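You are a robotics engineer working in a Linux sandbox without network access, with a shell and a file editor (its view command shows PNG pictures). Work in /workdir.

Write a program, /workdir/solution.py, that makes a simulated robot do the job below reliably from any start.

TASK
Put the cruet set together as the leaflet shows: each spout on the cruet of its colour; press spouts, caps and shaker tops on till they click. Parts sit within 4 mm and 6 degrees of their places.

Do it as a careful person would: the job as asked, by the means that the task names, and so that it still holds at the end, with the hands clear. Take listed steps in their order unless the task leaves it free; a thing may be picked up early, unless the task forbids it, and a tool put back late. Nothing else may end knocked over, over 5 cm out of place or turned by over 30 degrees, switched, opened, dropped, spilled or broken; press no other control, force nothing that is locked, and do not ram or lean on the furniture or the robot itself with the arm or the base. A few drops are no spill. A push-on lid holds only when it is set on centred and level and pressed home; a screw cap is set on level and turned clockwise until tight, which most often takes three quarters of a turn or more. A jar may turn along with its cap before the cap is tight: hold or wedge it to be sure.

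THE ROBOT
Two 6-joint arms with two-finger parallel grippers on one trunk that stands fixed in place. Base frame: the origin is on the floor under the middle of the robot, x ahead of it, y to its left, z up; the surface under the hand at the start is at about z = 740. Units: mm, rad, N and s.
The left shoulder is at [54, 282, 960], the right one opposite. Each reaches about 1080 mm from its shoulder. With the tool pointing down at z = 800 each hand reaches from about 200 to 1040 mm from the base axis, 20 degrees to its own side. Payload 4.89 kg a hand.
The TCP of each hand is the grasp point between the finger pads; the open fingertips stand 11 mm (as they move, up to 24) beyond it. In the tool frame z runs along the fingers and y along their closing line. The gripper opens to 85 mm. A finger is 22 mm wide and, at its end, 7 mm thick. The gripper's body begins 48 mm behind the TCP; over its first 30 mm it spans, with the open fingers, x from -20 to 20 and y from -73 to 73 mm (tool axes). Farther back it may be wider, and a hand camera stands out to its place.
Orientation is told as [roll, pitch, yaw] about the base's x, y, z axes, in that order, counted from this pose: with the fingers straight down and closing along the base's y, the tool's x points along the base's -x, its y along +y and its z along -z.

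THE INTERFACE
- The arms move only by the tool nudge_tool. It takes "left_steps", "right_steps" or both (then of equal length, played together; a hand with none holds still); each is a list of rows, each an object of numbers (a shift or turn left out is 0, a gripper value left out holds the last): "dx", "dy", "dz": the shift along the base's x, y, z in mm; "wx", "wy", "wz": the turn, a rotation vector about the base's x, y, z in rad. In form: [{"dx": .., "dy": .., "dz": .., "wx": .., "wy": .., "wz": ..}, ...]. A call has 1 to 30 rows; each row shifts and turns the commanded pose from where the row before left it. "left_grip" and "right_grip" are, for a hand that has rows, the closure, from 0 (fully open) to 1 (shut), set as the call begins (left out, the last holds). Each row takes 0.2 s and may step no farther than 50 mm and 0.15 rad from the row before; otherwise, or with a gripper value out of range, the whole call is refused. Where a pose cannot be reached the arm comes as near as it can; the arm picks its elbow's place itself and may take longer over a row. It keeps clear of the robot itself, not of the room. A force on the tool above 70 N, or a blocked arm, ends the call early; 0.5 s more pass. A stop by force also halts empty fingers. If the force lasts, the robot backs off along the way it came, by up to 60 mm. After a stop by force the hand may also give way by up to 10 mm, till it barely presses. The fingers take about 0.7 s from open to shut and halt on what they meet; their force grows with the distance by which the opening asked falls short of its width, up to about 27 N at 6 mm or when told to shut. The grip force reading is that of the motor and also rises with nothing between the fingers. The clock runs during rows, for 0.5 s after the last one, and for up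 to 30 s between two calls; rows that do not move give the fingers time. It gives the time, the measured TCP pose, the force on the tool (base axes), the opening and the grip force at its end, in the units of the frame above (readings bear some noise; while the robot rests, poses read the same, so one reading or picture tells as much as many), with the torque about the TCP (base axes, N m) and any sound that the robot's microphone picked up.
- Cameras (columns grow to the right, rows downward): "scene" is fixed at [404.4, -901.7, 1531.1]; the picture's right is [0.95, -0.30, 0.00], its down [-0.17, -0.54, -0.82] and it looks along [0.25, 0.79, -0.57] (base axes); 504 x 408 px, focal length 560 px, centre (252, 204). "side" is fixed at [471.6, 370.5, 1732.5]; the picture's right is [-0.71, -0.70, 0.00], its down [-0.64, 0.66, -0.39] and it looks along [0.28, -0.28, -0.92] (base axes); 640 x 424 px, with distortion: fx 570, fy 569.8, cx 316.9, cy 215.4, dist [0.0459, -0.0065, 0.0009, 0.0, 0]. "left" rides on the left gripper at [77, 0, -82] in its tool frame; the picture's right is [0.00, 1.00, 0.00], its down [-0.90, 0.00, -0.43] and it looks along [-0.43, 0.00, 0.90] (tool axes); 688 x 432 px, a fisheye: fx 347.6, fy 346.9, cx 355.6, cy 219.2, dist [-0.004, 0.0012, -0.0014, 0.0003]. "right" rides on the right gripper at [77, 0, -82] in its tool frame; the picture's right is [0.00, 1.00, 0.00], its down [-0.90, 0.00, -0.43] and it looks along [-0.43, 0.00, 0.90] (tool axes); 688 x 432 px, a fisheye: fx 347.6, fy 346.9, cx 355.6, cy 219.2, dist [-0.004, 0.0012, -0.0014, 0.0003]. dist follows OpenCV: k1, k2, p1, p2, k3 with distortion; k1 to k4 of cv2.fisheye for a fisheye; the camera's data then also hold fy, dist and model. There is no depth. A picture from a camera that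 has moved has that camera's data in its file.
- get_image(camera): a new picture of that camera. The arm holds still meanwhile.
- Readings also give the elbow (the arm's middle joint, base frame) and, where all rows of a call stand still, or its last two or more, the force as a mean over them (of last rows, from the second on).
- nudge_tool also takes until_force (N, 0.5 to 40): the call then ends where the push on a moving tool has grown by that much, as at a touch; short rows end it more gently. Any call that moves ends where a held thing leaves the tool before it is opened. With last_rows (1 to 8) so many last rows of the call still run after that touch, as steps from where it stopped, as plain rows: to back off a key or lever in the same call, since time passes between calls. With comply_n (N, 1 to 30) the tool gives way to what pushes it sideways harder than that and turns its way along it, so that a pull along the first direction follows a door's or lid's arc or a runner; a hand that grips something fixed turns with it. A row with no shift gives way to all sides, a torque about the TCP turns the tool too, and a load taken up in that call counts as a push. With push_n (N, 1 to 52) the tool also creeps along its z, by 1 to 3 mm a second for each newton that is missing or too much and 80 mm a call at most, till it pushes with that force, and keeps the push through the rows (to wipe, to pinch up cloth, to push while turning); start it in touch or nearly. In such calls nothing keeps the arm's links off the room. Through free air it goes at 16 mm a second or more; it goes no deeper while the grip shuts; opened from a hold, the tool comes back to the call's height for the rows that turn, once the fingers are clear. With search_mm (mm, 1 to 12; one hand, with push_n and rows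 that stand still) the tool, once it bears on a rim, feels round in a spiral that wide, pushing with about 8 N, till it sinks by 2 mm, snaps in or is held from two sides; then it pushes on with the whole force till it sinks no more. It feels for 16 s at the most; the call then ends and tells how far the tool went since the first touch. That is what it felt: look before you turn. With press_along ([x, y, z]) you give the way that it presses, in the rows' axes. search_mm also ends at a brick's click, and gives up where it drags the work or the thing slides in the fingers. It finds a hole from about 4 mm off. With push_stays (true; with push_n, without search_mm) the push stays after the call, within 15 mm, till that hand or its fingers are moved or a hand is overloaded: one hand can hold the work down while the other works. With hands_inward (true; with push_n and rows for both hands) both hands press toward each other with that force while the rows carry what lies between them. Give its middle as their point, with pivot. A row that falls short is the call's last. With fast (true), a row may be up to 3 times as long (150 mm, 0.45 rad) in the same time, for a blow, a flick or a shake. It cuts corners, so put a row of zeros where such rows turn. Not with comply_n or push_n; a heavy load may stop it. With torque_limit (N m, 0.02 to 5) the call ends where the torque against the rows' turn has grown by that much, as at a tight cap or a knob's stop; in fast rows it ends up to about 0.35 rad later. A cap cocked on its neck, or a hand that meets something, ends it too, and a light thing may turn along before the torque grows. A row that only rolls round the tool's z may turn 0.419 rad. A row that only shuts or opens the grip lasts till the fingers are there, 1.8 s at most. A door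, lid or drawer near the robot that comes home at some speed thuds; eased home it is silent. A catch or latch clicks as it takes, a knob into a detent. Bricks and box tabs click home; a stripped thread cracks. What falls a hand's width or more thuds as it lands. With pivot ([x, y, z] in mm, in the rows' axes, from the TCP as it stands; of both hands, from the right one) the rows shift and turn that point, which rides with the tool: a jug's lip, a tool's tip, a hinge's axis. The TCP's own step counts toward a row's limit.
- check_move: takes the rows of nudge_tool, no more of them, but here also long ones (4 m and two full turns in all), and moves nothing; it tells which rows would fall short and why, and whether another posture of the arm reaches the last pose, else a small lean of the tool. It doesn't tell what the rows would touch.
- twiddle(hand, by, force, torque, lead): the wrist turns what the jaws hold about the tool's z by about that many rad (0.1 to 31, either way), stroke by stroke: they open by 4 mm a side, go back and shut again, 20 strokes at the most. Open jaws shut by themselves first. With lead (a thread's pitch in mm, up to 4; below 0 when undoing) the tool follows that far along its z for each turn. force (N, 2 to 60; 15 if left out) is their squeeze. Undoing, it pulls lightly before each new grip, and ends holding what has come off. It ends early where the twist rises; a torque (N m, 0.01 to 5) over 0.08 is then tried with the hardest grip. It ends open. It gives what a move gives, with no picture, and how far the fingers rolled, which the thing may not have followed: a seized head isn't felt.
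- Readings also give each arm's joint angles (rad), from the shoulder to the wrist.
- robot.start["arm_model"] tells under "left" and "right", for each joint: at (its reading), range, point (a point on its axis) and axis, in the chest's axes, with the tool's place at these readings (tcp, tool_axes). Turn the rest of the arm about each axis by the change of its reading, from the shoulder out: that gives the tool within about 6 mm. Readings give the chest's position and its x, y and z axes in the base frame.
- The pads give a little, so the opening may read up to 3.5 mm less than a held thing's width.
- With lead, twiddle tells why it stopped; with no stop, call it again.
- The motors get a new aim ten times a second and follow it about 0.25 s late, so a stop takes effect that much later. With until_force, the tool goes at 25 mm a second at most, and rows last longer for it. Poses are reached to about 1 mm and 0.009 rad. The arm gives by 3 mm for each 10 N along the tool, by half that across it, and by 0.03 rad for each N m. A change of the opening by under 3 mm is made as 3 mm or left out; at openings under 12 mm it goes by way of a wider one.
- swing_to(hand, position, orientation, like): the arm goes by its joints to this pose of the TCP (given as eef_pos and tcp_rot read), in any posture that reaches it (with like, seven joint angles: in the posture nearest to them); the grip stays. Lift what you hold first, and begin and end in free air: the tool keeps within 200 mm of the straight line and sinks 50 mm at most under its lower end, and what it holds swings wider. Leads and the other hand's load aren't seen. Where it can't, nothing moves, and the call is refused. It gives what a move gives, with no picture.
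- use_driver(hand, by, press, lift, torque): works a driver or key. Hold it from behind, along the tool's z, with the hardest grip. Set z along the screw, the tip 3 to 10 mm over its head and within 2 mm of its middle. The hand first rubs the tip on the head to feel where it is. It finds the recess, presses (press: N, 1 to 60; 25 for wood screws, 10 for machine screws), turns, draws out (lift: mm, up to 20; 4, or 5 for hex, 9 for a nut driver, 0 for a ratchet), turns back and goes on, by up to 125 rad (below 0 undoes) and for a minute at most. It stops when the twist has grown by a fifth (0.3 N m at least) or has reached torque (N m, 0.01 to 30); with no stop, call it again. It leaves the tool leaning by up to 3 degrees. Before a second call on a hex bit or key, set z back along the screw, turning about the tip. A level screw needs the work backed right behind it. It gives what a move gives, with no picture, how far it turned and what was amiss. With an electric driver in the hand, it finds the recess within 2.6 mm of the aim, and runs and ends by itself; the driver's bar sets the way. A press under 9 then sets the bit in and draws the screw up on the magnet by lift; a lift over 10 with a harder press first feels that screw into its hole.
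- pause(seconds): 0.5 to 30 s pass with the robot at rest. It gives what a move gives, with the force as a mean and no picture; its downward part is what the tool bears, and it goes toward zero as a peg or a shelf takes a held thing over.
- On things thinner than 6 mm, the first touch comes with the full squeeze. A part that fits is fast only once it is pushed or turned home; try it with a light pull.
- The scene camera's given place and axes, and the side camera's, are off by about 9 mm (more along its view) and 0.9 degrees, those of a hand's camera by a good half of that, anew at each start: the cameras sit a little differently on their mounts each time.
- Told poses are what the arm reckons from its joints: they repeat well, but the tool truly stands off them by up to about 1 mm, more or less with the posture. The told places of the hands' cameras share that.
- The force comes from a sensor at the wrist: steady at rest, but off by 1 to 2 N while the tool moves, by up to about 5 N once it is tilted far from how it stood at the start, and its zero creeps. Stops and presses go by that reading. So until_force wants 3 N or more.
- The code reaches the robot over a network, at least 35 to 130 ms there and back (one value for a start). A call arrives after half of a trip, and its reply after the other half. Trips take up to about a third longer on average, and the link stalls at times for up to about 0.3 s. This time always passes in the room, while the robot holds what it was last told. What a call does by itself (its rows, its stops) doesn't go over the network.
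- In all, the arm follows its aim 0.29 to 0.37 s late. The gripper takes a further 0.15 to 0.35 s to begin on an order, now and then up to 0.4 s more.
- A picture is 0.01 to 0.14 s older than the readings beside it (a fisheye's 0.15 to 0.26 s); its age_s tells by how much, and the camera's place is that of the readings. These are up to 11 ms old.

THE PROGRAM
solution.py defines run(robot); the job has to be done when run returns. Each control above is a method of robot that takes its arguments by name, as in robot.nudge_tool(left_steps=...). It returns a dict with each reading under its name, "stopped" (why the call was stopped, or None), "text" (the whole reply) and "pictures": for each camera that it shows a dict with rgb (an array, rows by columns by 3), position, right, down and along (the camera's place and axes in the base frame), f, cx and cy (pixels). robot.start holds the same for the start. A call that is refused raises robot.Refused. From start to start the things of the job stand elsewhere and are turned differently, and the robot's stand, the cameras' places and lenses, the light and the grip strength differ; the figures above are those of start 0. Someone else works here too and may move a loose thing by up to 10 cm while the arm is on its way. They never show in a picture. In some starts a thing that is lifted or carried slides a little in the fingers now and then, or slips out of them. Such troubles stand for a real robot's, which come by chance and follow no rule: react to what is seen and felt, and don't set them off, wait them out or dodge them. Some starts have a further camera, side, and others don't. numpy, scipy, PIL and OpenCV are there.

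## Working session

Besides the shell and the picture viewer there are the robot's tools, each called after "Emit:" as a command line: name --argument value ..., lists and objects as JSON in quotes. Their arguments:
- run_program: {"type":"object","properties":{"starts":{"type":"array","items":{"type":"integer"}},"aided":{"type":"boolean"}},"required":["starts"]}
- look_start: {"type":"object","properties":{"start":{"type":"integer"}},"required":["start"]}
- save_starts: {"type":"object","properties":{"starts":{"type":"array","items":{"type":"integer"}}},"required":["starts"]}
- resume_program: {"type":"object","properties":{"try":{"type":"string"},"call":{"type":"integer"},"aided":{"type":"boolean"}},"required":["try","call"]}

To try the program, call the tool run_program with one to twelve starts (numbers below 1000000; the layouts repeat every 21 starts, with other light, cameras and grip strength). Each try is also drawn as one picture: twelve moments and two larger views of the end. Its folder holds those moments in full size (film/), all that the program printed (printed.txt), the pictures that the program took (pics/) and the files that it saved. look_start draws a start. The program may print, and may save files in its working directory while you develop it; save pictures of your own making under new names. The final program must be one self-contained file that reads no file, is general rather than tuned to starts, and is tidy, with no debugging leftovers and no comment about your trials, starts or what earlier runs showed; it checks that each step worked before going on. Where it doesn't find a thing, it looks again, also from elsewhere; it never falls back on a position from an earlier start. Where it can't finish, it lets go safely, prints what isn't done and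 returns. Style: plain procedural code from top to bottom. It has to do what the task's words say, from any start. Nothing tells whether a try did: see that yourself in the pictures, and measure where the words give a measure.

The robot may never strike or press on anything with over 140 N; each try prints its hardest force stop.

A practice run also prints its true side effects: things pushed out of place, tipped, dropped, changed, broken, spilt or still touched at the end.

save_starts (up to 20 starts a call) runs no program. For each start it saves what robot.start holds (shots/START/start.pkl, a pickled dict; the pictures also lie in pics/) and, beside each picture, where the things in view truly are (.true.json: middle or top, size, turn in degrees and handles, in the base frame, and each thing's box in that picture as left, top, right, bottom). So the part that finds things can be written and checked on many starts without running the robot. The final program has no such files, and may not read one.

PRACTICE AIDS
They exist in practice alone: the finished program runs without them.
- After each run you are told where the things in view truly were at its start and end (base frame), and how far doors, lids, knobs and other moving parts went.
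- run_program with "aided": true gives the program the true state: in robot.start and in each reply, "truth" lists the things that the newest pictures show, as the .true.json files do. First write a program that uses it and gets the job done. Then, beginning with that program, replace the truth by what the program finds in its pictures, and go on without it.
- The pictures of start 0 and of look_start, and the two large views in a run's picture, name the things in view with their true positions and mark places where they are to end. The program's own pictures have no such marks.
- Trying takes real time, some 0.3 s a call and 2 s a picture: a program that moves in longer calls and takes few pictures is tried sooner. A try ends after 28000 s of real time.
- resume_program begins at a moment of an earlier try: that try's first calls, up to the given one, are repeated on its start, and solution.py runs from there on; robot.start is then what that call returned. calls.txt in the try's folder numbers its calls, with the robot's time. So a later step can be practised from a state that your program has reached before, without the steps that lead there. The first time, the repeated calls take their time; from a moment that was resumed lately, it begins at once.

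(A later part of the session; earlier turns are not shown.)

```bash
cd /workdir; sed -n 1,340p src/e_hands.py
```

```text
# ---------------------------------------------------------------- taking hold

def hand_points(width):
    """Points on the fingers, the gripper's body, the camera and the wrist, in the tool frame."""
    boxes = [(box, 5) for box in hand_boxes(width)[::3]] + [(box, 9) for box in hand_boxes(width)]
    boxes += [((-20, 20, -45, 45, -78, -48), 14), ((-40, 40, -45, 45, -160, -78), 20),
              ((55, 105, -24, 24, -120, -70), 12), ((-45, 45, -45, 45, -290, -160), 30)]
    grids = [np.meshgrid(*[np.linspace(a, b, int((b - a) / step) + 2) for a, b in np.reshape(box, (3, 2))])
             for box, step in boxes]
    return np.vstack([np.reshape(grid, (3, -1)).T for grid in grids])


def room_for(points, place, axes, others):
    """How far these points of the hand stay from other things, and those behind the fingers from the table."""
    world = place + points @ axes.T
    extent = np.linalg.norm((world - place)[:, :2], axis=1).max() + 30
    gaps = [distance_to(other, world).min() for other in others
            if other['shape'] != 'tray' and apart(other['place'], place) < radius_of(other['shape']) + extent]
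    above = world[world[:, 2] > state['stand']['place'][2] + 7]
    gaps += [distance_to(other, above).min() + 1 for other in others if other['shape'] == 'tray']
    return min(gaps + [world[points[:, 2] < -20, 2].min() - TRAY_FLOOR - 8])


def grasp_place(part, axes, along=0.0):
    """Where the TCP has to be to hold an upright part with the tool at these axes."""
    height, width = GRIPS[part['shape']][:2]
    tips = part['place'] + part['axes'] @ [along, 0, height + 11 * abs(axes[:, 0] @ part['axes'][:, 2])]
    return tips - fingertip(width) * axes[:, 2]


def seat_for(step, support, yaw=0.0):
    return thing(step['shape'], support['place'] + support['axes'] @ step['foot'],
                 support['axes'] @ spin(step.get('yaw', 0.0) + yaw))


def support_of(step):
    return state['stand'] if step['on'] == 'stand' else next(part for part in seated() if part['name'] == step['on'])


def plan_grasp(part, step):
    """Chooses a hold that suits both the part's place and its seat. None if the arm does not reach them."""
    shape, support = part['shape'], support_of(step)
    yaws = np.arange(0, 2 * np.pi - 0.01, np.pi if shape in DIVIDERS else np.pi / 12)
    turns = np.arange(0, 2 * np.pi - 0.01, PERIOD[shape] or np.pi / 12)
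    now = posture(state['place'], state['axes'])[1]

    def poses(item, pitch, along, rise):
        result = {}
        for k, yaw in enumerate(yaws):
            axes = item['axes'] @ tool_axes(yaw, pitch)
            place = grasp_place(item, axes, along)
            if reachable(place, axes) and reachable(place + rise * UP, axes, 808):
                result[k] = place, axes, posture(place, axes)[1]
        return result

    plans = []
    for pitch in (0, 0.15, 0.3, 0.45) + ((-0.15, -0.3) if len(yaws) > 2 else ()):
        for along in (0, 54, -54) if shape == 'long' else [0]:
            takes = poses(part, pitch, along, 50)
            puts = {}
            for turned in turns:
                if PERIOD[shape] or not puts:
                    puts[turned] = poses(seat_for(step, support, turned), pitch, along, 60)
                for k, take in takes.items():
                    put = puts[turned].get(k) if PERIOD[shape] else puts[0].get((k + round(turned * 12 / np.pi)) % 24)
                    if put:
                        cost = (4 * abs(pitch) - 1.5 * min(pitch, 0) + abs(along) / 20 + 0.25 * abs(take[2] - now)
                                + 0.4 * abs(put[2] - take[2]) + 0.1 * abs(put[2]))
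                        plans.append((cost, dict(yaw=yaws[k], pitch=pitch, along=along, turn=turned), take, put))
    hands = hand_points(GRIPS[shape][2]), hand_points(GRIPS[shape][1] + 8)
    neighbours = known(part), known(support if shape in LIDS else part)
    rooms, best = {}, (np.inf, None)
    for cost, plan, take, put in sorted(plans, key=lambda plan: plan[0]):
        if cost > best[0]:
            break
        for pose, points, others in zip((take, put), hands, neighbours):
            if id(pose) not in rooms:
                rooms[id(pose)] = room_for(points, *pose[:2], others)
            cost += max(0, 5 - rooms[id(pose)]) ** 2 / 6
        if cost < best[0]:
            best = cost, dict(plan, cost=cost)
    return best[1]


def forget(part):
    state['loose'] = [other for other in state['loose'] if other is not part]
    state['last seen'] = part['place']


def pick_up(part, plan):
    """Goes over the part, measures it there and takes it. Tells whether it is held."""
    shape = part['shape']
    height, width, wide, _ = GRIPS[shape]
    down, up = height_of(shape) - height, part['axes'][:, 2]
    axes = part['axes'] @ tool_axes(plan['yaw'], plan['pitch'])
    hover = grasp_place(part, axes, plan['along']) + (down + 22) * up
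    if shape in DIVIDERS:
        hover += 50 * axes[:, 1] * np.sign(axes[:, 1] @ (state['shoulder'] - hover))
    forget(part)
    if not travel(hover, axes, clear_height(), still=3, **grip(wide)):
        return False
    view, yaws = look(), (-0.06, -0.03, 0, 0.03, 0.06) if PERIOD[shape] else [0]
    near, moved = (measure(view, part, radius, known(), yaws) for radius in (5, 15))
    found = moved if moved['score'] > near['score'] + 0.08 else near
    #log 'PICK', show(found), found['place'] - part['place']
    if found['score'] < 0.12:
        return False
    axes = found['axes'] @ tool_axes(plan['yaw'], plan['pitch'])
    place = grasp_place(found, axes, plan['along'])
    move((place + (down + 8) * up, axes), step=25, still=2)
    if move((place + (down + 3) * up, axes), (place, axes), step=8, still=1, until_force=8):
        set_opening(0)
        if abs(opening() - width) < 4:
            offset = axes.T @ (found['place'] - measured_pose()[0]) * [1, 0, 1]
            state['held'] = dict(found, place=offset, axes=axes.T @ found['axes'], turn=plan['turn'])
            shift(14 * up, step=7)
            return bool(state['held'])
        set_opening(wide)
    shift(50 * up)
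    return False


def in_hand(view):
    """A list of what the fingers hold, in the base frame."""
    held = state['held']
    return [dict(held, place=view['tcp'] + view['tool'] @ held['place'], axes=view['tool'] @ held['axes'],
                 pivot=view['tcp'] + 14 * view['tool'][:, 2])] if held else []


def note_held(view, found):
    if found['score'] > 0.17:
        tool = view['tool']
        state['held'].update(place=tool.T @ (found['place'] - view['tcp']), axes=tool.T @ found['axes'])


def measure_divider(view, play):
    """Measures how far the held divider has slid lengthwise, which its ends show, and how it lies across."""
    expected = in_hand(view)[0]
    points, ways = outline(view, expected)
    ends = np.abs(ways[:, 1]) > 0.9
    slides = np.arange(-play, play + 0.1, 0.25)
    shifts = slides[:, None] * expected['axes'][:, 0]
    scores = edge_score(view, expected, points[ends], ways[ends], shifts) if ends.any() else 0
    guess = dict(expected, place=expected['place'] + shifts[np.argmax(scores - 0.03 * (slides / play) ** 2)])
    found = fit([view], guess, [0.4, 0.5, 0.7, 0, 0, 0.006], frame=expected['axes'])
    #log 'HELD', '%.2f n %d' % (found['score'], found['count']), (found['place'] - expected['place']) @ expected['axes'], 'yaw', np.degrees(yaw_of(expected['axes'].T @ found['axes'])).round(2)
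    note_held(view, found)


def slid_pose(view, expected, tilts, sideways):
    """The best fit of the held part as it may have slid up or down, twisted, tilted and slid sideways in the pads."""
    tool = view['tool']
    frame = np.c_[np.cross(tool[:, 1], UP), tool[:, 1], UP]
    slides = np.array([[x, 0, z] for x in sideways for z in np.arange(-12, 8.1, 1.0)])
    twists = np.arange(-0.24, 0.25, 0.04) if PERIOD[expected['shape']] else [0]
    best = (-np.inf, expected)
    for tilt in tilts:
        rotation = turn(tilt * tool[:, 1])
        for twist in twists:
            guess = dict(expected, place=expected['pivot'] + rotation @ (expected['place'] - expected['pivot']),
                         axes=rotation @ expected['axes'] @ spin(twist))
            points, ways = outline(view, guess, step=2.5)
            if len(points) >= 12:
                scores = edge_score(view, guess, points, ways, slides @ frame.T, 1.3)
                scores -= 0.006 * np.abs(slides).sum(1) + 0.1 * abs(twist) + 0.3 * abs(tilt)
                if scores.max() > best[0]:
                    best = scores.max(), dict(guess, place=guess['place'] + frame @ slides[scores.argmax()])
    return fit([view], best[1], [0.4, 0.3, 1, 0, 0.004, 0.02 * (len(twists) > 1)], frame=frame)


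def measure_held(view, in_doubt):
    """Measures how a bottle or lid sits between the pads. A large slide has to show clearly to be believed."""
    expected = in_hand(view)[0]
    foot = min(SOLIDS[expected['shape']], key=lambda solid: abs(2 * solid[2] - view['opening']))[0]
    tips = (view['tcp'] + fingertip(view['opening']) * view['tool'][:, 2] - expected['place'])[2]
    if foot > 10 and tips < foot:
        expected['place'] = expected['place'] - (foot + 4 - tips) * UP
        note_held(view, dict(expected, score=1))
        #log 'NOTE narrower hold', view['opening']
    found = slid_pose(view, expected, [0], [0])
    if in_doubt or found['score'] < 0.2:
        free = slid_pose(view, expected, np.arange(-0.24, 0.25, 0.06), np.arange(-6, 6.1, 0.75))
        if free['score'] > max(0.25, 1.15 * found['score'] + 0.04):
            found = free
    #log 'HELD', '%.2f n %d' % (found['score'], found['count']), view['tool'].T @ (found['place'] - expected['place']), np.degrees(Rotation.from_matrix(view['tool'].T @ found['axes'] @ state['held']['axes'].T).as_rotvec()).round(1)
    note_held(view, found)


def tool_for(seat):
    """The tool's pose that brings the held part to this pose."""
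    axes = seat['axes'] @ state['held']['axes'].T
    return seat['place'] - axes @ state['held']['place'], axes


def let_go():
    """Opens the fingers a little and lifts them clear."""
    shape = state['held']['shape']
    state['held'] = None
    set_opening(max(GRIPS[shape][1], opening()) + 8)
    move((state['place'] + 12 * UP, state['axes']), (drawn_in(state['place'] + 48 * UP, state['axes']), state['axes']),
         step=20, still=3)


# ---------------------------------------------------------------- standing fallen parts up

def room_at(part, others):
    """How much more room a part has round it than it needs to stand level and to be taken again."""
    rims = rims_of(part)
    gaps = [np.abs(beside(tray, rims)).min() - 8 for name, tray in state['trays'].items() if name == 'teal']
    gaps += [beside(tray, rims).min() - 8 for name, tray in state['trays'].items() if name == 'grey']
    gaps += [distance_to(other, rims).min() - 22 for other in others if other['shape'] not in HOLLOWS]
    return min(gaps + [beside(state['stand'], rims).min() - 30])


def set_down(pitch):
    """Puts the held part on a free spot of the table or of the teal tray, with the tool at this pitch."""
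    held, others = state['held'], known() + [state['easel']]
    options = []
    for yaw in np.arange(0, 2 * np.pi, np.pi / 6):
        axes = tool_axes(yaw, pitch)
        low = (rims_of(held) @ axes.T)[:, 2].min()
        for site in [on_floor(on_table(x, y)) for x in range(-120, 121, 30) for y in range(-390, 391, 30)]:
            place = at_height(site - axes @ middle_of(held), site[2] - low)
            if reachable(place, axes, 760) and reachable(at_height(place, 950), axes):
                cost = (abs(apart(place, state['shoulder']) - 600) / 200 + 0.3 * abs(posture(place, axes)[1])
                        + (held['shape'] in LIDS and not tray_under(site)))
                options.append((cost, place, axes))
    points, best = hand_points(opening() + 10), (-np.inf, state['place'], state['axes'])
    for _, place, axes in sorted(options, key=lambda option: option[0]):
        part = dict(held, place=place + axes @ held['place'], axes=axes @ held['axes'])
        room = room_at(part, others)
        if room > best[0]:
            room = min(room, room_for(points, place, axes, others) - 3)
        if room > best[0] and abs(part['axes'][2, 2]) < 0.5:
            room = min(room, 3.5 - plan_rescue(part)['cost'])
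        if room > best[0]:
            best = room, place, axes
        if room > 0:
            break
    _, place, axes = best
    #log 'SETDOWN', round(best[0], 1), place, angles_of(place, axes), posture(place, axes)
    travel(place + 25 * UP, axes, clear_height() + 40)
    if state['held']:
        move((place - 12 * UP, axes), step=5, until_force=6)
    if state['held']:
        let_go()
        axes, middle = axes @ held['axes'], place + axes @ middle_of(held)
        part = dict(held, axes=spin(yaw_of(axes)) if axes[2, 2] > 0.85 else axes)
        state['loose'].append(rested(dict(part, place=middle - part['axes'][:, 2] * height_of(part['shape']) / 2)))


def holds_on(part):
    """The holds to try on a fallen part: the tool's axes, the point held, the pitch for setting it down and a cost."""
    shape, axes = part['shape'], part['axes']
    if shape in DIVIDERS:
        across = heading(yaw_of(axes) + np.pi / 2)
        if axes[2, 2] < -0.1:
            across = axes[:, 2] * np.sign(axes[:, 2] @ across)
        frame = np.c_[axes[:, 0], across, np.cross(axes[:, 0], across)]
        return [(frame @ tool_axes(yaw, pitch), middle_of(part) + along * axes[:, 0], 0.0, abs(along) / 20 + abs(pitch))
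                for along in (0, 10, -10, 20, -20) for yaw in (0, np.pi) for pitch in (0, 0.3, -0.3)]
    holds, middle = [], part['place'] + 0.6 * SOLIDS[shape][0][1] * axes[:, 2]
    for angle in np.arange(-3.15, 3.1, 0.15):
        pitch = np.clip(angle, -0.6, 1.1)
        stands = abs(angle - pitch) < (0.45 if shape in LIDS else 0.15)
        pitch = pitch if stands else angle - np.sign(angle) * np.pi / 2
        cost = 0.5 * pitch ** 2 + (2 * abs(angle - pitch) if stands else 4)
        if -0.61 < pitch < 1.11:
            holds += [(axes @ tool_axes(twist, angle), middle, pitch, cost)
                      for twist in np.arange(0, 2 * np.pi - 0.01, PERIOD[shape] or np.pi / 12)]
    return holds


def plan_rescue(part, ignored=()):
    """Chooses a hold on a fallen part, and the pitch at which it will stand, or else lie in a better place."""
    shape = part['shape']
    _, top, _, half, _ = SOLIDS[shape][0]
    others = [other for other in known(part) if all(other is not each for each in ignored)] + clips() + [state['easel']]
    best = dict(cost=np.inf, room=-np.inf)
    for axes, middle, pitch, cost in holds_on(part):
        width = np.abs(axes[:, 1] @ part['axes']) @ [0, 2 * half, top] if shape in DIVIDERS else 2 * half
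        tips = middle + (6 if shape in LIDS else 10) * axes[:, 2]
        too_low = max(0, on_floor(middle)[2] + 0.5 + np.abs(axes[2, :2]) @ [11.5, width / 2 + 8] - tips[2])
        place = tips - (fingertip(width) + too_low / max(0.3, -axes[2, 2])) * axes[:, 2]
        cost += 4 * (1 + axes[2, 2]) + 30 * axes[2, 1] ** 2
        if axes[2, 2] < -0.35 and cost < best['cost'] and reachable(place, axes) and reachable(place + 50 * UP, axes):
            for wide in (width + 20, width + 10):
                room = room_for(hand_points(wide), place, axes, others)
                total = cost + max(0, 3 - room) ** 2 / 4 + 5 / (wide - width) + abs(axes[2, 1]) * (wide - width) / 4
                if total < best['cost']:
                    best = dict(place=place, axes=axes, pitch=pitch, width=width, wide=wide, room=room, cost=total)
    return best


def drag_clear(part, axes):
    """Presses lightly on a flat divider and drags it away from the wall that it lies beside."""
    middle, across = middle_of(part), heading(yaw_of(part['axes']) + np.pi / 2)
    way = max((across, -across), key=lambda way: min(
        distance_to(other, middle + np.outer(np.arange(15, 32), way)).min() for other in known(part)))
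    place = middle + 3 * UP - fingertip(0) * axes[:, 2]
    #log 'DRAG', way
    travel(place + 15 * UP, axes, clear_height(), **grip(0))
    if not move((place - 8 * UP, axes), step=4, until_force=4):
        shift(15 * way, step=3, push_n=4)
    shift(30 * UP)


def make_room(part, plan):
    """Sets aside a loose part that keeps the fingers from a fallen one, or drags that clear. Tells whether it tried."""
    movable = [other for other in state['loose'] if upright(other)]
    free = plan_rescue(part, movable)
    if free['cost'] + 1.5 < plan['cost']:
        points = hand_points(free['wide'])
        other = min(movable, key=lambda other: room_for(points, free['place'], free['axes'], [other]))
        hold = plan_grasp(other, dict(still_wanted(other['shape'])[0], on='stand', foot=(0, 0, 100)))
        #log 'ASIDE', show(other), hold
        if hold and pick_up(other, hold):
            set_down(hold['pitch'])
        return bool(hold)
    if part['shape'] in DIVIDERS and plan['cost'] < np.inf and state['searches'] % 3:
        drag_clear(part, plan['axes'])
        return True
    return False


def change_to_faces():
    """The right hand holds the divider by its end while the left one changes its hold from the edges to the faces."""
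    held, first, second = state['held'], tool_axes(0, 0, np.pi / 4), tool_axes(np.pi / 2, -np.pi / 4)
    inward, top = second[:, 2], -second[:, 0]
    flat = max((first @ turn([0, -np.pi / 2, 0]) @ spin(yaw) for yaw in (0, np.pi)),
               key=lambda axes: -top @ axes @ held['axes'][2])
    travel(*tool_for(thing(held['shape'], HANDOVER - 17 * flat[:, 2], flat)), HANDOVER[2], still=3)
    state['held'] = None
    if opening() > 20:
        end = HANDOVER - (SOLIDS[held['shape']][0][2] - 22 + fingertip(6)) * inward
        axes = tool_axes(*np.sign(state['axes'][1, 0]) * np.array([-np.pi / 2, -np.pi / 4]))
        take_hand('right')
        move((end - 55 * inward, first), **grip(50))
```

```bash
cd /workdir; sed -n 341,680p src/e_hands.py
```

```text
        move((end, first), step=12, until_force=10)
        set_opening(0)
        if 3 < opening() < 12:
            take_hand('left')
            set_opening(55)
            move((HANDOVER + 85 * top, axes))
            take_hand('right')
            send([np.r_[0, 0, 0, Rotation.from_matrix(second @ first.T).as_rotvec() / 12]] * 12)
            take_hand('left')
            move((HANDOVER + (4 + fingertip(6)) * top, axes), step=12, until_force=10, **grip(35))
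            set_opening(0)
            take_hand('right')
        set_opening(opening() + 20)
        shift(-60 * inward)
        move((PARKING, tool_axes(0)))
        take_hand('left')
    by_faces = dict(held, place=np.array([0, 0, 21 + fingertip(6)]), axes=POINTING_DOWN)
    state['held'] = None if opening() < 3 else by_faces if opening() < 20 else held


def stand_up(part):
    """Takes a fallen part and sets it down on a free spot: upright, or turned as far as one hold allows."""
    plan = plan_rescue(part)
    cramped = plan['room'] < 0 and make_room(part, plan)
    forget(part)
    #log 'RESCUE', plan['cost'] < 99 and (plan['place'], angles_of(plan['place'], plan['axes']), {k: round(v, 2) for k, v in plan.items() if np.ndim(v) == 0})
    if cramped or plan['cost'] > 12:
        return
    place, axes = plan['place'], plan['axes']
    if travel(at_height(place, rims_of(part)[:, 2].max() + 45), axes, clear_height() + 40, **grip(plan['wide'])):
        move((place, axes), step=8, until_force=7)
        set_opening(0)
        if abs(opening() - plan['width']) < 5:
            offset = axes.T @ (part['place'] - measured_pose()[0])
            offset[1] -= (axes.T @ (middle_of(part) - measured_pose()[0]))[1]
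            state['held'] = dict(part, place=offset, axes=axes.T @ part['axes'])
        else:
            set_opening(plan['wide'])
    shift(30 * UP, step=10)
    if state['held'] and part['shape'] in DIVIDERS:
        change_to_faces()
    if state['held']:
        set_down(plan['pitch'])


# ---------------------------------------------------------------- putting parts in

def press(force, lowest):
    """Presses down harder and harder, till a click, this force or this height, then eases off."""
    idle = reading('wrist_force')[2]
    for _ in range(15):
        push = reading('wrist_force')[2] - idle
        #log 'PRESS', round(push, 1), round(reading('eef_pos')[2] - lowest, 1), state['clicked']
        if state['clicked'] or push > force or reading('eef_pos')[2] < lowest:
            break
        shift(-np.clip(0.5 * (force - push), 3, 8 if push < 4 else 3) * UP, step=4)
    if state['place'][2] < reading('eef_pos')[2] - 2:
        move((at_height(state['place'], reading('eef_pos')[2] - 0.5), state['axes']))


def hover_by(seat):
    """Takes the held part over its seat, a lid a little aside so that it does not hide its neck."""
    shape = seat['shape']
    place, axes = tool_for(seat)
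    place = place + (GRIPS[shape][3] + play_of(seat)) * UP
    if shape in LIDS:
        place = at_height(place - (SOLIDS[shape][0][2] + 12) * heading(yaw_of(axes)), max(place[2], clear_height() - 4))
    travel(drawn_in(place, axes), axes, clear_height() if apart(state['place'], place) > 100 else place[2], still=3)


def show_end(seat):
    """Holds a divider over the stand so that the camera sees its end against the stand's floor."""
    held, half = state['held'], SOLIDS[seat['shape']][0][2]
    end = held['place'] + held['axes'] @ [half * np.sign(held['axes'][0, 0]), 0, 17]
    for tilt in (0, -0.15, 0.15, -0.3, 0.3, -0.45):
        axes = tool_for(seat)[1] @ turn([0, tilt, 0])
        ray = axes @ (end - CAMERA_PLACE)
        behind = seat['place'] + (half - 30) * heading(yaw_of(axes))
        place = behind + ray * (65 + 2 * half * abs(tilt)) / ray[2] - axes @ end
        if reachable(place, axes, 808):
            break
    travel(drawn_in(place, axes), axes, clear_height() if apart(state['place'], place) > 120 else place[2], still=3)


def aim_at_seat(step, in_doubt):
    """Hovers by the seat with the part, and measures the part and what is to carry it. Gives the seat, or None."""
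    shape, turned = step['shape'], state['held']['turn']
    for last in (False, False, True):
        if shape in DIVIDERS:
            show_end(seat_for(step, state['stand'], turned))
            if state['held']:
                measure_divider(look(), 8 if in_doubt else 4)
        if state['held']:
            hover_by(seat_for(step, support_of(step), turned))
        if not state['held']:
            break
        view = look()
        if shape not in DIVIDERS:
            measure_held(view, in_doubt)
        if shape in LIDS:
            support = support_of(step)
            found = measure(view, support, 3, known(support) + in_hand(view))
            #log 'SUPPORT', show(found), found['place'] - support['place']
            if found['score'] > 0.15:
                return seat_for(step, found, turned)
        seen = follow_stand(view)
        if not state['held']:
            break
        if seen and shape not in LIDS and (last or apart(view['tcp'], reading('eef_pos')) < 2):
            return seat_for(step, state['stand'], turned)
    return None


def level_on_rim(step):
    """Presses the held divider on the stand's wall that runs the same way. This sets it level between the pads."""
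    wall = (np.sign(step['foot'][0]) * 87, 0, 46)
    if step['shape'] == 'long':
        wall = (0, 59 * np.sign(state['stand']['axes'][:, 1] @ (state['shoulder'] - state['stand']['place'])), 46)
    rim = seat_for(dict(step, foot=wall), state['stand'], state['held']['turn'])
    place, axes = tool_for(rim)
    travel(place + 30 * UP, axes, place[2] + 35)
    if not move((place - 14 * UP, axes), step=4, until_force=9) and state['held']:
        #log 'LEVEL', reading('eef_pos') - place
        state['held']['place'] = state['held']['place'] - (reading('eef_pos')[2] - place[2]) * UP @ axes


def put_in(step):
    """Lowers the held part lightly into its seat. Gives the seat with how far short of it the part is, or None."""
    shape, depth = step['shape'], GRIPS[step['shape']][3]
    spacing = 0.7 if shape in DIVIDERS else 1.2
    for tries, aside in enumerate(((0, 0), (0, 0), (1, 0), (-1, 0), (0, 1), (0, -1))):
        seat = aim_at_seat(step, tries > 0)
        if seat is None:
            return None
        place, axes = tool_for(seat)
        place = place + spacing * seat['axes'] @ [*aside, 0]
        state['clicked'] = False
        move((at_height(place, state['place'][2]), axes), (place + (depth + 9) * UP, axes),
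             (place + (depth + 5) * UP, axes), step=15, still=2)
        move((place + (depth + 2) * UP, axes), (place - 5 * UP, axes), step=3.5, until_force=4)
        #log 'TOUCH', step['name'], (reading('eef_pos')[2] - place[2]).round(1), reading('eef_pos') - place
        #log-truth step
        short = reading('eef_pos')[2] - place[2]
        if state['held'] and (shape in LIDS or 1.5 < short < 10):
            press(11 if shape == 'cap' and short < 4 else 7, place[2] - 3)
        if not state['held']:
            return None
        short = reading('eef_pos')[2] - place[2]
        if state['clicked'] or short < 5.5:
            return dict(seat, short=short)
        move((at_height(state['place'], place[2] + depth + 10), axes), step=12)
        if shape in DIVIDERS and state['held']:
            level_on_rim(step)
        if not state['held']:
            return None
    return None


def check_seated(seat):
    """Looks at the part in its seat, if need be from a second side. Gives it as it was found there, or None."""
    for yaw in (None, 1.2):
        view = look() if yaw is None else look_at(middle_of(seat), 170, yaw)
        found = measure(view, seat, 2, [] if seat['shape'] in DIVIDERS else known())
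        #log 'RESULT', show(found), found['place'] - seat['place']
        if found['score'] > 0.15:
            return found
    return None


def press_home(part):
    """Presses on a part's top with shut fingers, a lid till it clicks. Gives how far short of its seat it stays."""
    lid = part['shape'] in LIDS
    top = part['place'] + (height_of(part['shape']) + 1.3 * lid) * UP
    axes = tool_axes(yaw_of(state['axes'] @ POINTING_DOWN))
    if not reachable(top + 50 * UP, axes):
        axes = state['axes']
    edge = 9 * np.clip(axes[2, 0] / 0.14, -1, 1) * axes[:, 0]
    place = top + edge - fingertip(0) * axes[:, 2] + 2 * abs(axes[2, 0]) * UP
    move((at_height(place, state['place'][2]), axes), still=2, **grip(12 * (part['shape'] == 'bottle')))
    move((place + 14 * UP, axes), step=15)
    move((place + 3 * UP, axes), step=5, until_force=6)
    press(34 if lid else 12, place[2] - 8)
    short = reading('eef_pos')[2] - place[2]
    #log 'PRESSED', state['clicked'], round(short, 1)
    move((drawn_in(place + 28 * UP, axes), axes))
    return short


# ---------------------------------------------------------------- the grey tray

def slide_tray(distance):
    """Pinches the grey tray by its near rim and slides it toward the robot, or back."""
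    tray = state['trays']['grey']
    back = back_of(tray)
    rim = tray['place'] - 148 * back + 7 * UP
    axes = min((tool_axes(np.arctan2(back[1], back[0]) + side * np.pi / 2) for side in (1, -1)),
               key=lambda axes: abs(posture(rim, axes)[1]))
    place = rim + fingertip(4) * UP
    travel(place + 22 * UP, axes, clear_height(), **grip(22))
    pinched = move((place, axes), step=8, until_force=5)
    if pinched:
        set_opening(0)
        pinched = 2 < opening() < 7
        if pinched:
            start = state['place']
            shift(-distance * back, step=10, still=1)
            by = at_height(state['place'] - start, 0)
            for item in [part for part in state['loose'] if tray_under(part['place']) is tray] + [tray]:
                item['place'] = item['place'] + by
            state['slid'] -= by @ back
        set_opening(20)
    shift(40 * UP)


def put_tray_back():
    for yaw in (0, 0.9, -0.9):
        if abs(state['slid']) > 15:
            follow_tray('grey', [look_at(state['trays']['grey']['place'], 330, yaw)])
            slide_tray(-state['slid'])


def bring_within_reach():
    """Slides the grey tray nearer, as far as that gives a better hold of the dividers and keeps clear of the stand."""
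    tray, stand = state['trays']['grey'], state['stand']
    back = back_of(tray)
    dividers = [part for part in state['loose'] if part['shape'] in DIVIDERS and tray_under(part['place']) is tray]
    corners = stand['place'] + ring(8, 93, 65, 0, 8)[0] @ stand['axes'].T
    costs = {}
    for distance in range(0, 140, 10):
        if distance and distance_to(dict(tray, place=tray['place'] - distance * back), corners).min() < 6:
            break
        plans = [plan_grasp(dict(part, place=part['place'] - distance * back), still_wanted(part['shape'])[0])
                 for part in dividers]
        costs[distance] = sum(plan['cost'] if plan else 20 for plan in plans) + distance / 30 + 3 * bool(distance)
    distance = min(costs, key=costs.get)
    #log 'SLIDE', distance, np.array(list(costs.values()))
    if distance:
        slide_tray(distance + 4)


# ---------------------------------------------------------------- the job

def do_step(step):
    """Fetches a part and seats it, beginning anew if it is lost or sits badly. Tells whether it is in its seat."""
    for tries in range(9):
        part = loose_part(step)
        if part and not upright(part):
            stand_up(part)
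            continue
        plan = part and plan_grasp(part, step)
        if not plan:
            return False
        #log 'PLAN', plan
        seat = pick_up(part, plan) and put_in(step)
        if not seat:
            if state['held'] and tries and step['shape'] in ('top', 'cap'):
                state['held'] = upside_down(state['held'])
            if state['held']:
                set_down(plan['pitch'])
            continue
        let_go()
        state['last seen'] = on_floor(seat['place'])
        found, short = check_seated(seat), seat['short']
        home = state['clicked'] if step['shape'] in LIDS else short < 1.5
        for _ in range(2):
            if found and not home:
                short = press_home(found)
                home = state['clicked'] if step['shape'] in LIDS else -5 < short < 2.5
        if home or (found and -5 < short < 2.5):
            stand, found = state['stand'], found or seat
            state['seated'].append(thing(step['shape'], (found['place'] - stand['place']) @ stand['axes'],
                                         stand['axes'].T @ found['axes'], name=step['name'], home=home))
            del state['last seen']
            return True
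        if found and short > 0:
            state['loose'].append(dict(found, place=found['place'] + short * UP, colour=step.get('colour'),
                                       shade=part['shade']))
    return False


def report():
    """Looks the set over from two sides and prints what is not done."""
    views = [look_at(state['stand']['place'] + 80 * UP, 230, yaw) for yaw in (1.0, 0)]
    parts = {part['name']: part for part in seated()}
    unseen = [name for name, part in parts.items() if part['shape'] in LIDS
              and best_of(measure(view, part, 3, known(part)) for view in views)['score'] < 0.13]
    faults = {'Not done': [step['name'] for step in STEPS if step['name'] not in parts],
              'In place, but no click was heard': [name for name, part in parts.items() if not part['home']],
              'Not seen in its place at the end': unseen}
    for fault, names in faults.items():
        if names:
            print(f"{fault}: {', '.join(names)}.")
    if not any(faults.values()):
        print('The cruet set is put together.')


def assemble():
    """Finds the parts and seats them one after the other, as far as that succeeds."""
    if state['trays']:
        for name, shapes in TRAYS.items():
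            survey(state['trays'][name]['place'], shapes)
        bring_within_reach()
    for step in STEPS:
        #log '=====', step['name']
        if not do_step(step):
            return
        if step['shape'] == 'long':
            put_tray_back()


def run(robot):
    state.update(robot=robot, reply=robot.start, mount=np.zeros(6), held=None, clicked=False, stand=None, trays={},
                 loose=[], seated=[], shades={}, searches=0, slid=0.0)
    take_hand('right')
    move((PARKING, tool_axes(0)))
    take_hand('left')
    if not find_stand(robot):
        print('Nothing is done: the stand was not found.')
        return
    find_trays()
    lay_out_table()
    try:
        assemble()
    except robot.Refused as reason:
        print(f'The robot refused a move: {reason}')
        take_hand('left')
        if state['held']:
            set_down(0.0)
    #log '=====', 'end'
    put_tray_back()
    report()
    move((drawn_in(state['place'] + 120 * UP, state['axes']), state['axes']))
```

```bash
cd /workdir; cat src/b_vision.py; cat build.py hooks.py exp9.py exp8.py
```

```text
# ---------------------------------------------------------------- pictures

def with_strong_hues(rgb):
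    """A smoothed picture in which a change of hue counts for more than a shadow."""
    grey = rgb.mean(2, keepdims=True, dtype=np.float32)
    return cv2.GaussianBlur(grey, (0, 0), 0.7)[..., None] + 2.5 * cv2.GaussianBlur(rgb - grey, (0, 0), 1.0)


def make_view(picture, tcp, width):
    """A hand camera's picture together with the pose of the tool that it was taken from."""
    told = np.array([picture['right'], picture['down'], picture['along']]).T
    view = dict(picture, tcp=np.array(tcp, float), tool=Rotation.from_matrix(told).as_matrix() @ CAMERA_AXES.T)
    view.update(image=with_strong_hues(picture['rgb']), opening=width)
    return mounted(view, state['mount'])


def mounted(view, mount):
    """The view with the camera's shift and turn on its mount taken into account."""
    return dict(view, eye=view['tcp'] + view['tool'] @ (CAMERA_PLACE + CAMERA_AXES @ mount[:3]),
                axes=view['tool'] @ CAMERA_AXES @ turn(mount[3:]))


def project(view, points):
    seen = (points - view['eye']) @ view['axes']
    radius = np.hypot(seen[..., 0], seen[..., 1]) + 1e-9
    angle = np.arctan2(radius, seen[..., 2])
    scale = angle * np.polyval([*view['dist'][3::-1], 1], angle ** 2) / radius
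    return seen[..., :2] * scale[..., None] * [view['f'], view['fy']] + [view['cx'], view['cy']]


def on_sight(view, point, z):
    """The point at this height that shows at the same pixel as the given one."""
    return view['eye'] + (point - view['eye']) * (z - view['eye'][2]) / (point[2] - view['eye'][2])


def sample(image, pixels):
    flat = pixels.reshape(-1, 2).astype(np.float32)
    grid = np.resize(flat, (len(flat) // 1000 + 1, 1000, 2))
    values = cv2.remap(image, grid, None, cv2.INTER_LINEAR)
    return values.reshape(-1, *image.shape[2:])[:len(flat)].reshape(*pixels.shape[:-1], *image.shape[2:])


def clear_mask(view):
    """1 where the picture shows the room, 0 on its border, outside the lens and on the robot's own fingers."""
    if 'clear' not in view:
        rows, columns = view['rgb'].shape[:2]
        mask = np.zeros((rows, columns), np.uint8)
        cv2.circle(mask, (int(view['cx']), int(view['cy'])), int(view['f'] * 1.02), 1, -1)
        mask[:4] = mask[-4:] = 0
        mask[:, :4] = mask[:, -4:] = 0
        for box in hand_boxes(view['opening']):
            corners = np.array([[x, y, z] for x in box[:2] for y in box[2:4] for z in box[4:]])
            pixels = project(view, view['tcp'] + corners @ view['tool'].T)
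            cv2.fillConvexPoly(mask, cv2.convexHull(np.round(pixels).astype(np.int32)), 0)
        view['clear'] = mask.astype(np.float32)
    return view['clear']


# ---------------------------------------------------------------- fitting shapes to edges

def ring(z, a, b, radius, step):
    """Points round a level rectangle with rounded corners, and the direction of the line at each."""
    pieces = []
    for k, (x, y) in enumerate(((a, b), (b, a), (a, b), (b, a))):
        quarter = spin(k * np.pi / 2).T
        if y > radius:
            points, ways = segment(np.array([x, radius - y, z]), np.array([x, y - radius, z]), step)
            pieces.append((points @ quarter, ways @ quarter))
        if radius > 0:
            count = max(4 if x == radius else 1, int(radius * np.pi / 2 / step))
            angles = (np.arange(count) + 0.5) * np.pi / 2 / count
            c, s = np.cos(angles), np.sin(angles)
            points = np.c_[x - radius + radius * c, y - radius + radius * s, 0 * c + z]
            pieces.append((points @ quarter, np.c_[-s, c, 0 * c] @ quarter))
    return joined(pieces)


def segment(p, q, step):
    length = np.linalg.norm(q - p)
    along = np.linspace(min(2.5, length / 4), length - min(2.5, length / 4), max(4, int(length / step)))
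    way = (q - p) / length
    return p + along[:, None] * way, np.tile(way, (len(along), 1))


def joined(pieces):
    return np.vstack([p for p, _ in pieces]), np.vstack([t for _, t in pieces])


def rims_of(item):
    """Points on the upper and lower rims of a thing's solids."""
    points = joined([ring(z, *solid[2:], 4) for solid in SOLIDS[item['shape']] for z in solid[:2]])[0]
    return item['place'] + points @ item['axes'].T


def in_sight(view, item, points, others):
    """Which of these points on a thing are hidden neither by itself, nor by other things, nor by the fingers."""
    rays = (view['eye'] - points) / np.linalg.norm(view['eye'] - points, axis=1)[:, None]
    way = (points[:, None] + rays[:, None] * np.r_[1:12:1.5, 12:150:3.5][:, None]).astype(np.float32)
    keep = (sample(clear_mask(view), project(view, points)) > 0.99) & (distance_to(item, way).min(1) > -0.15)
    sight = (view['eye'] - middle_of(item)) / np.linalg.norm(view['eye'] - middle_of(item))
    for other in others:
        aside = np.linalg.norm(np.cross(middle_of(other) - middle_of(item), sight))
        if keep.any() and aside < radius_of(item['shape']) + radius_of(other['shape']):
            keep[keep] = distance_to(other, way[keep][:, 1:]).min(1) > 0.7
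    return keep


def outline(view, item, others=(), step=2.0):
    """The edges of a thing that the view can show: points and directions in the thing's own frame."""
    eye = (view['eye'] - item['place']) @ item['axes']
    pieces = [ring(*line, step) for line in LINES.get(item['shape'], [])]
    slant = np.hypot(*eye[:2]) / np.linalg.norm(eye)
    angles = np.linspace(0, 2 * np.pi, 180, endpoint=False) + 0.01
    normals = np.c_[np.cos(angles), np.sin(angles)]
    foot, _, *size = SOLIDS[item['shape']][0]
    pieces.append(ring(foot, *size, step))
    for foot, top, a, b, radius in SOLIDS[item['shape']]:
        pieces.append(ring(top, a, b, radius, step))
        wall = np.sign(normals) * [a - radius, b - radius] + radius * normals
        facing = ((eye[:2] - wall) * normals).sum(1) > 0
        if slant > 0.2:
            pieces += [segment(np.r_[xy, foot], np.r_[xy, top], step / slant)
                       for xy in wall[facing != np.roll(facing, 1)]]
    if not upright(item):
        pieces += [segment(np.array([x, y, foot]), np.array([x, y, top]), step / 2)
                   for x, foot, top in NOTCHES.get(item['shape'], []) for y in (-3, 3)]
    points, ways = joined(pieces)
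    keep = in_sight(view, item, item['place'] + points @ item['axes'].T, others)
    return points[keep], ways[keep]


def pixels_and_normals(view, points, ways):
    pixels = project(view, points)
    along = project(view, points + 0.3 * ways) - pixels
    along /= np.linalg.norm(along, axis=-1, keepdims=True) + 1e-9
    return pixels, along[..., ::-1] * [1, -1]


def edge_strength(before, after):
    """From 0 to 1: how clear a step between two colours is."""
    step = np.linalg.norm(after - before, axis=-1) / (8 + 0.04 * np.linalg.norm(after + before, axis=-1))
    return step / (1 + step)


def nearest_edges(view, points, ways, reach):
    """For each point of an outline the best edge within reach (pixels): its pixel, normal and strength."""
    pixels, normals = pixels_and_normals(view, points, ways)
    offsets = np.arange(-reach - 1, reach + 1.01, 0.5)
    line = pixels[:, None] + offsets[:, None] * normals[:, None]
    along = (normals[:, ::-1] * [1, -1])[:, None]
    profile = sum(sample(view['image'], line + k * along) for k in (-1.2, 0, 1.2)) / 3
    slope = np.linalg.norm(profile[:, 2:] - profile[:, :-2], axis=2)
    peaks = (slope[:, 1:-1] >= slope[:, :-2]) & (slope[:, 1:-1] >= slope[:, 2:])
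    strength = edge_strength(profile[:, :-4], profile[:, 4:]) * peaks
    best = np.argmax(strength * np.exp(-(offsets[2:-2] / reach) ** 2), axis=1)
    each = np.arange(len(points))
    a, b, c = (slope[each, best + k] for k in range(3))
    offset = offsets[best + 2] + 0.5 * np.clip((a - c) / (2 * (a - 2 * b + c) - 1e-6), -0.5, 0.5)
    return pixels + offset[:, None] * normals, normals, strength[each, best]


def edge_score(view, item, points, ways, shifts=np.zeros(3), gap=1.0):
    """How well a thing's outline, or each shifted copy of it, lies on edges: on the whole and on its weakest side."""
    pixels, normals = pixels_and_normals(view, item['place'] + shifts[..., None, :] + points @ item['axes'].T,
                                         ways @ item['axes'].T)
    along = normals[..., ::-1] * [1, -1]
    image = view['image']
    across = edge_strength(sample(image, pixels - gap * normals), sample(image, pixels + gap * normals))
    grain = edge_strength(sample(image, pixels - gap * along), sample(image, pixels + gap * along))
    scores = (across - grain) * sample(clear_mask(view), pixels)
    half = np.r_[SOLIDS[item['shape']][0][2:4], height_of(item['shape']) / 2]
    x, y = np.delete(points / half - UP, np.abs(item['axes'][2]).argmax(), axis=1).T
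    sides = np.argmax([x, -x, 0.99 * y, -0.99 * y], axis=0)
    means = [scores[..., sides == k].mean(-1) for k in range(4) if (sides == k).sum() >= 4]
    return 0.6 * scores.mean(-1) + 0.4 * np.min(means + [scores.mean(-1)], axis=0)


def fit(views, item, spread, others=(), frame=np.eye(3), reaches=(4, 2.5, 1.5)):
    """Lays a thing onto the edges in the views. spread: how far it may shift along and turn about the frame's axes."""
    spread = np.array(spread, float)
    free = spread > 0
    pivot = item.get('pivot', middle_of(item))

    def posed(x):
        change = np.zeros(6)
        change[free] = x * spread[free]
        rotation = turn(frame @ change[3:])
        return pivot + frame @ change[:3] + rotation @ (item['place'] - pivot), rotation @ item['axes']

    outlines = [(view, *outline(view, item, others)) for view in views]
    outlines = [(view, points, ways) for view, points, ways in outlines if len(points) >= 12]
    if not outlines:
        return dict(item, score=0.0, count=0)
    x = np.zeros(free.sum())
    for reach in reaches:
        p, r = posed(x)
        edges, normals, strength = map(np.concatenate, zip(*[nearest_edges(view, p + points @ r.T, ways @ r.T, reach)
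                                                             for view, points, ways in outlines]))

        def misses(y):
            q, s = posed(y)
            pixels = np.vstack([project(view, q + points @ s.T) for view, points, _ in outlines])
            return ((pixels - edges) * normals).sum(1)
        now = misses(x)
        slopes = np.array([misses(x + 1e-3 * e) - now for e in np.eye(len(x))]).T / 1e-3
        for _ in range(4):
            weights = strength ** 2 / (1 + (now / (0.3 * reach)) ** 2)
            change = -np.linalg.solve(slopes.T * weights @ slopes + np.eye(len(x)), slopes.T * weights @ now + x)
            x, now = x + change, now + slopes @ change
    found = dict(item, place=posed(x)[0], axes=posed(x)[1], count=len(edges))
    scores = [edge_score(view, found, points, ways) for view, points, ways in outlines]
    return dict(found, score=float(min(scores) - 0.12 * (len(views) - len(outlines))))


def best_of(items):
    return max(items, key=lambda item: item['score'])


def ranked(items):
    return sorted(items, key=lambda item: -item['score'])


def search(view, item, radius, step, yaws=(0.0,), others=(), stretch=1):
    """The pose near this one, shifted and turned on the level, whose outline lies best on the edges."""
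    grid = np.arange(-int(stretch * radius / step), int(stretch * radius / step) + 1) * step
    shifts = np.array([[x, y, 0] for x in grid for y in grid if np.hypot(x / stretch, y) <= radius + 1e-6])
    shifts = shifts @ spin(yaw_of(item['axes'])).T
    gap = max(1.0, 0.7 * step * view['f'] / np.linalg.norm(view['eye'] - item['place']))
    best = dict(item, score=-1.0)
    for yaw in yaws:
        turned = dict(item, place=middle_of(item) + spin(yaw) @ (item['place'] - middle_of(item)),
                      axes=spin(yaw) @ item['axes'])
        points, ways = outline(view, turned, others, step=5.0 if item['shape'] in HOLLOWS else 2.5)
        if len(points) >= 10:
            scores = edge_score(view, turned, points, ways, shifts, gap)
            if scores.max() > best['score']:
                best = dict(turned, place=turned['place'] + shifts[scores.argmax()], score=scores.max())
    return best


def measure(view, item, radius=2, others=(), yaws=(0.0,)):
    """Finds a thing again within the radius of where it was, at the same height."""
    found = search(view, item, radius, 1.0 if radius < 8 else 2.0, yaws, others)
    return fit([view], found, [2, 2, 0, 0, 0, 0.05 if PERIOD[item['shape']] else 0], others)


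def fit_mount(views, stand):
    """The camera's shift and turn on its mount, from views of the stand. Also gives the median miss in pixels."""
    x = np.r_[state['mount'], np.zeros(4)]
    spread = np.r_[4, 4, 8, 0.01, 0.01, 0.01, 30, 30, 0.5, 0.3]

    def posed(y, lift=0):
        return dict(stand, place=stand['place'] + y[6:9] + lift * UP, axes=spin(y[9]) @ stand['axes'])

    def misses(y):
        p, r = posed(y)['place'], posed(y)['axes']
        return np.concatenate([((project(mounted(view, y[:6]), p + points @ r.T) - edges) * normals).sum(1) * strength
                               for view, (points, edges, normals, strength) in zip(views, outlines)] + [y / spread])

    for lifts, radius, yaws in ((np.arange(-16, 17, 4), 16, (-0.03, 0, 0.03)), ([0], 4, [0])):
        outlines = []
        for view in views:
            view = mounted(view, x[:6])
            own = best_of(search(view, posed(x, lift), radius, 2, yaws) for lift in lifts)
            own = fit([view], own, [5, 5, 5, 0.01, 0.01, 0.05])
            points, ways = outline(view, own)
            edges = nearest_edges(view, own['place'] + points @ own['axes'].T, ways @ own['axes'].T, 1.5)
            outlines.append((points, *edges))
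        for scale in (5, 0.5):
            x = least_squares(misses, x, x_scale=spread, loss='soft_l1', f_scale=scale).x
    return x[:6], posed(x), np.median(np.abs(misses(x)))


# ---------------------------------------------------------------- spotting things

def spot(view, shape, centre, half, count, within=None, marks=MARKS):
    """The likeliest poses of a shape on the level of the centre and up to half (mm) to its sides."""
    step = 2.5 if shape in HOLLOWS else 1.5
    size = cv2.getOptimalDFTSize(int(2 * (half + radius_of(shape)) / step))
    grid = (np.arange(size) - size // 2) * step
    level = centre + np.dstack([*np.meshgrid(grid, grid), np.zeros((size, size))])
    pixels = project(view, level + marks[shape][0][0] * UP)
    image = sample(view['image'], pixels)
    slopes = [cv2.Sobel(image, cv2.CV_32F, *order, scale=0.25) for order in ((1, 0), (0, 1))]
    doubled = ((slopes[0] + 1j * slopes[1]) ** 2).sum(2)
    contrast = np.sqrt(np.abs(doubled)) + 1e-3
    strength = contrast / (contrast + 8 + 0.08 * np.linalg.norm(image, axis=2))
    clear = cv2.erode(sample(clear_mask(view), pixels), np.ones((3, 3), np.uint8))
    spectrum = np.fft.fft2(doubled / contrast ** 2 * strength * clear)
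    points, ways = joined([ring(*line, step / 2) for line in marks[shape]])
    _, a, b, corner = marks[shape][0]
    yaws = [0.0] if a == corner else np.arange(0, np.pi, 1.6 * step / max(a, b))
    best, turns = np.full((size, size), -1.0), np.zeros((size, size))
    for yaw in yaws:
        cells = np.round(points @ spin(yaw).T / step).astype(int) % size
        pattern = np.zeros((size, size), np.complex64)
        np.add.at(pattern, (cells[:, 1], cells[:, 0]), -((ways[:, 0] + 1j * ways[:, 1]) * np.exp(1j * yaw)) ** 2)
        scores = np.fft.ifft2(spectrum * np.conj(np.fft.fft2(pattern))).real / len(points)
        turns[scores > best] = yaw
        best = np.maximum(best, scores)
    best[np.abs(level - centre).max(2) > half] = -1
    if within:
        best[beside(within, level) > -9] = -1
    best[~hue_fits(shape, shades_in(view, cv2.blur(sample(view['rgb'], pixels), (3, 3))))] = -1
    found = []
    for _ in range(count):
        cell = np.unravel_index(best.argmax(), best.shape)
        found.append(thing(shape, level[cell], spin(turns[cell]), score=best[cell]))
        best[(np.abs((level - level[cell]) @ found[-1]['axes']) < [max(14, 0.8 * a), max(8, 0.8 * b), 1]).all(2)] = -1
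    return found


def shades_in(view, rgb):
    red, green, blue = np.moveaxis(rgb + 1.0, -1, 0)
    brightness = (red + green + blue) / 3 / (np.median(view['rgb'].mean(2)) + 1)
    return np.log(np.stack([red / green, blue / green, brightness], axis=-1))


def hue_fits(shape, shades):
    red, blue, play = HUES.get(shape, (0, 0, np.inf))
    return np.hypot(shades[..., 0] - red, shades[..., 1] - blue) < play


def shade_gap(shade, other):
    return np.linalg.norm((shade - other) * [1, 1, 0.4], axis=-1)


def shade_of(views, item, others=()):
    """The colour of a thing's upper faces, which mirror the room least, or None if too little of them shows."""
    _, top, *size = SOLIDS[item['shape']][0]
    lines = FACES[item['shape']] if upright(item) else [(share * top, *size) for share in (0.2, 0.4, 0.6)]
    points = item['place'] + joined([ring(*line, 3) for line in lines])[0] @ item['axes'].T
    seen = [(view, points[in_sight(view, item, points, others)]) for view in views]
    shades = [shades_in(view, np.median(sample(view['rgb'], project(view, points)), axis=0))
              for view, points in seen if len(points) >= 8]
    return np.mean(shades, axis=0) if shades else None


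def patch_scores(views, points, shade, size):
    """For points on level square grids: how clearly all views show a patch of this shade there. size is in cells."""
    scores = np.full(points.shape[:3], np.inf)
    for view in views:
        gaps = shade_gap(shades_in(view, cv2.GaussianBlur(view['rgb'], (0, 0), 1.0)), shade)
        likeness = np.float32(clear_mask(view) / (1 + (gaps / (0.12 + 0.25 * np.hypot(*shade[:2]))) ** 2))
        scores = np.minimum(scores, [cv2.GaussianBlur(flat, (0, 0), size) - cv2.GaussianBlur(flat, (0, 0), 2.5 * size)
                                     for flat in sample(likeness, project(view, points))])
    return scores

import sys,glob,re
def source(dev):
    out=[];skip=False
    for f in sorted(glob.glob('/workdir/src/*.py')):
        for l in open(f):
            t=l.strip(); ind=l[:len(l)-len(l.lstrip())]
            if t=='#if dev': skip=not dev
            elif t=='#endif': skip=False
            elif skip: pass
            elif t.startswith('#log-truth '): out+=[f'{ind}logtruth({t[11:]})\n']*dev
            elif t.startswith('#log-search '): out+=[f'{ind}logsearch({t[12:]})\n']*dev
            elif t.startswith('#log '): out+=[f'{ind}log({t[5:]})\n']*dev
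            else: out.append(l)
    return ''.join(out)
if __name__=='__main__':
    src=source(len(sys.argv)>1)
    for f in sys.argv[1:]: src+=open('/workdir/'+f).read()
    open('/workdir/solution.py','w').write(src.rstrip('\n')+'\n')
    compile(src,'s','exec')

# ---- DEV HOOKS
import pickle as _pk, time as _tm, copy as _cp
np.set_printoptions(precision=2,suppress=True,linewidth=250)
_LOG=open('log.txt','w'); _N={'v':0,'c':0}
def log(*a): print(re_.sub(r'np.float\d+\(([^)]*)\)',lambda m:'%.2f'%float(m[1]),' '.join(map(str,a))),file=_LOG,flush=True)
import re as re_
def _snap(): return {k:v for k,v in state.items() if k not in('robot','reply')}
_send=send
def send(rows,**o):
    ok=_send(rows,**o); r=state['reply']; h=state['hand']; _N['c']+=(len(rows)+29)//30
    extra=[l for l in r['text'].split('\n') if not l.startswith(('t:','left_','right_','chest','left joints','right joints','stops so far'))]
    ex=' | '.join(extra).replace("the force on the tool changed by as much as was asked; the commanded pose now lies on the row's line, as far along as the tool got",'TOUCH').replace(' (left hand)','')
    d=np.sum(rows,0); o={k:round(v,2) if isinstance(v,float) else v for k,v in o.items()}
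    log(f"  #{_N['c']} {'R ' if h=='right' else ''}t={r['t']} n={len(rows)} d={np.round(d[:3],1)} {o if o else ''} p={r[h+'_eef_pos']} F={r[h+'_wrist_force']} w={r[h+'_gripper_width']} {ex}".replace(', ',','))
    return ok
_look=look
def look():
    v=_look(); _N['v']+=1; _N['c']+=1
    d={k:x for k,x in v.items() if k not in('image','rgb','clear')}; d['mount']=state['mount']; d['truth']=state['reply'].get('truth'); d['state']=_snap(); d['call']=_N['c']
    _pk.dump(d,open(f"v{_N['v']:03d}.pkl",'wb')); cv2.imwrite(f"v{_N['v']:03d}.png",v['rgb'][:,:,::-1])
    v['n']=_N['v']
    log(f"  #{_N['c']} VIEW {_N['v']}")
    return v
def logtruth(step):
    h=state['held']
    if h:
        p,ax=measured_pose(); e=dict(h,place=p+ax@h['place'],axes=ax@h['axes'])
        for t in state['reply'].get('truth',[]):
            if np.linalg.norm(np.array(t['centre'])-middle_of(e))<11: log('   TRUTH',t['name'],t['centre'],t['yaw'],'tilt',t['tilt'],'off',ax.T@(t['centre']-middle_of(e)))
def show(f): return f"{f['shape']} {f['place']} yaw {np.degrees(yaw_of(f['axes'])):.1f} score {f['score']:.2f} n {f.get('count')}"
def _truth(shape,p):
    keys={'short':'short','long':'long','cap':'spout cap','spout':'cruet spout','top':'shaker top'}
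    return [(t['name'][:12],t['centre'],t['tilt']) for t in state['reply'].get('truth',[]) if (keys[shape] in t['name'] if shape in keys else t['name'].endswith(('cruet','shaker'))) and (t['tilt']>3 or apart(t['centre'],p)<60)]
def logsearch(kind,place): log('SURVEYED',place,_truth(kind[0],place))

# practice harness: opens the fingers on the way to the seat at the first try of some steps
_pick=pick_up; _DROPPED=set(); _R={}
def pick_up(part,plan):
    ok=_pick(part,plan); step=state['cur']
    if ok and step['name'] not in _DROPPED and step['name'] in DROPS and kind_of(part)==kind_of(step):
        _DROPPED.add(step['name'])
        rng=_R.setdefault('r',np.random.default_rng(int(abs(state['stand']['place'][0])*10)))
        h=clear_height(); f=rng.uniform(*DROPS[step['name']]); seat=seat_for(step,support_of(step))
        way=at_height(seat['place']-state['place'],0)
        goal=state['place']+max(f,0)*way
        travel(drawn_in(at_height(goal,h),state['axes']),state['axes'],h)
        held=state['held']; state['held']=None; p=reading('eef_pos')
        shift(way*0.15,step=12,**grip(GRIPS[step['shape']][1]+8)); send([np.zeros(6)]*3)
        state['last seen']=at_height(reading('eef_pos')+0.1*way,TABLE); log('DROP',round(f,2),p)
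        return False
    return ok
_do=do_step
def do_step(step):
    state['cur']=step
    if step['name'] not in ONLY: return True
    if step['on']!='stand' and step['on'] not in [p['name'] for p in state['seated']]: return True
    ok=_do(step)
    if not ok: log('FAILED',step['name'])
    return ok
DROPS={'short divider 1':(-0.2,0.3),'short divider 2':(-0.2,0.6),'long divider':(-0.2,0.4)}
ONLY=list(DROPS)
def report(): print([p['name'] for p in state['seated']])

def restore(path):
    d=_pk.load(open(path,'rb')); state.update(d['state'])
def run(robot):
    state.update(robot=robot,reply=robot.start)
    restore('/workdir/runs/026_start81/v017.pkl'); take_hand('left')
    state['last seen']=at_height(reading('eef_pos'),TABLE)
    for step in STEPS[1:3]:
        if not do_step(step): log('FAILED',step['name'])
    put_tray_back(); report()
```

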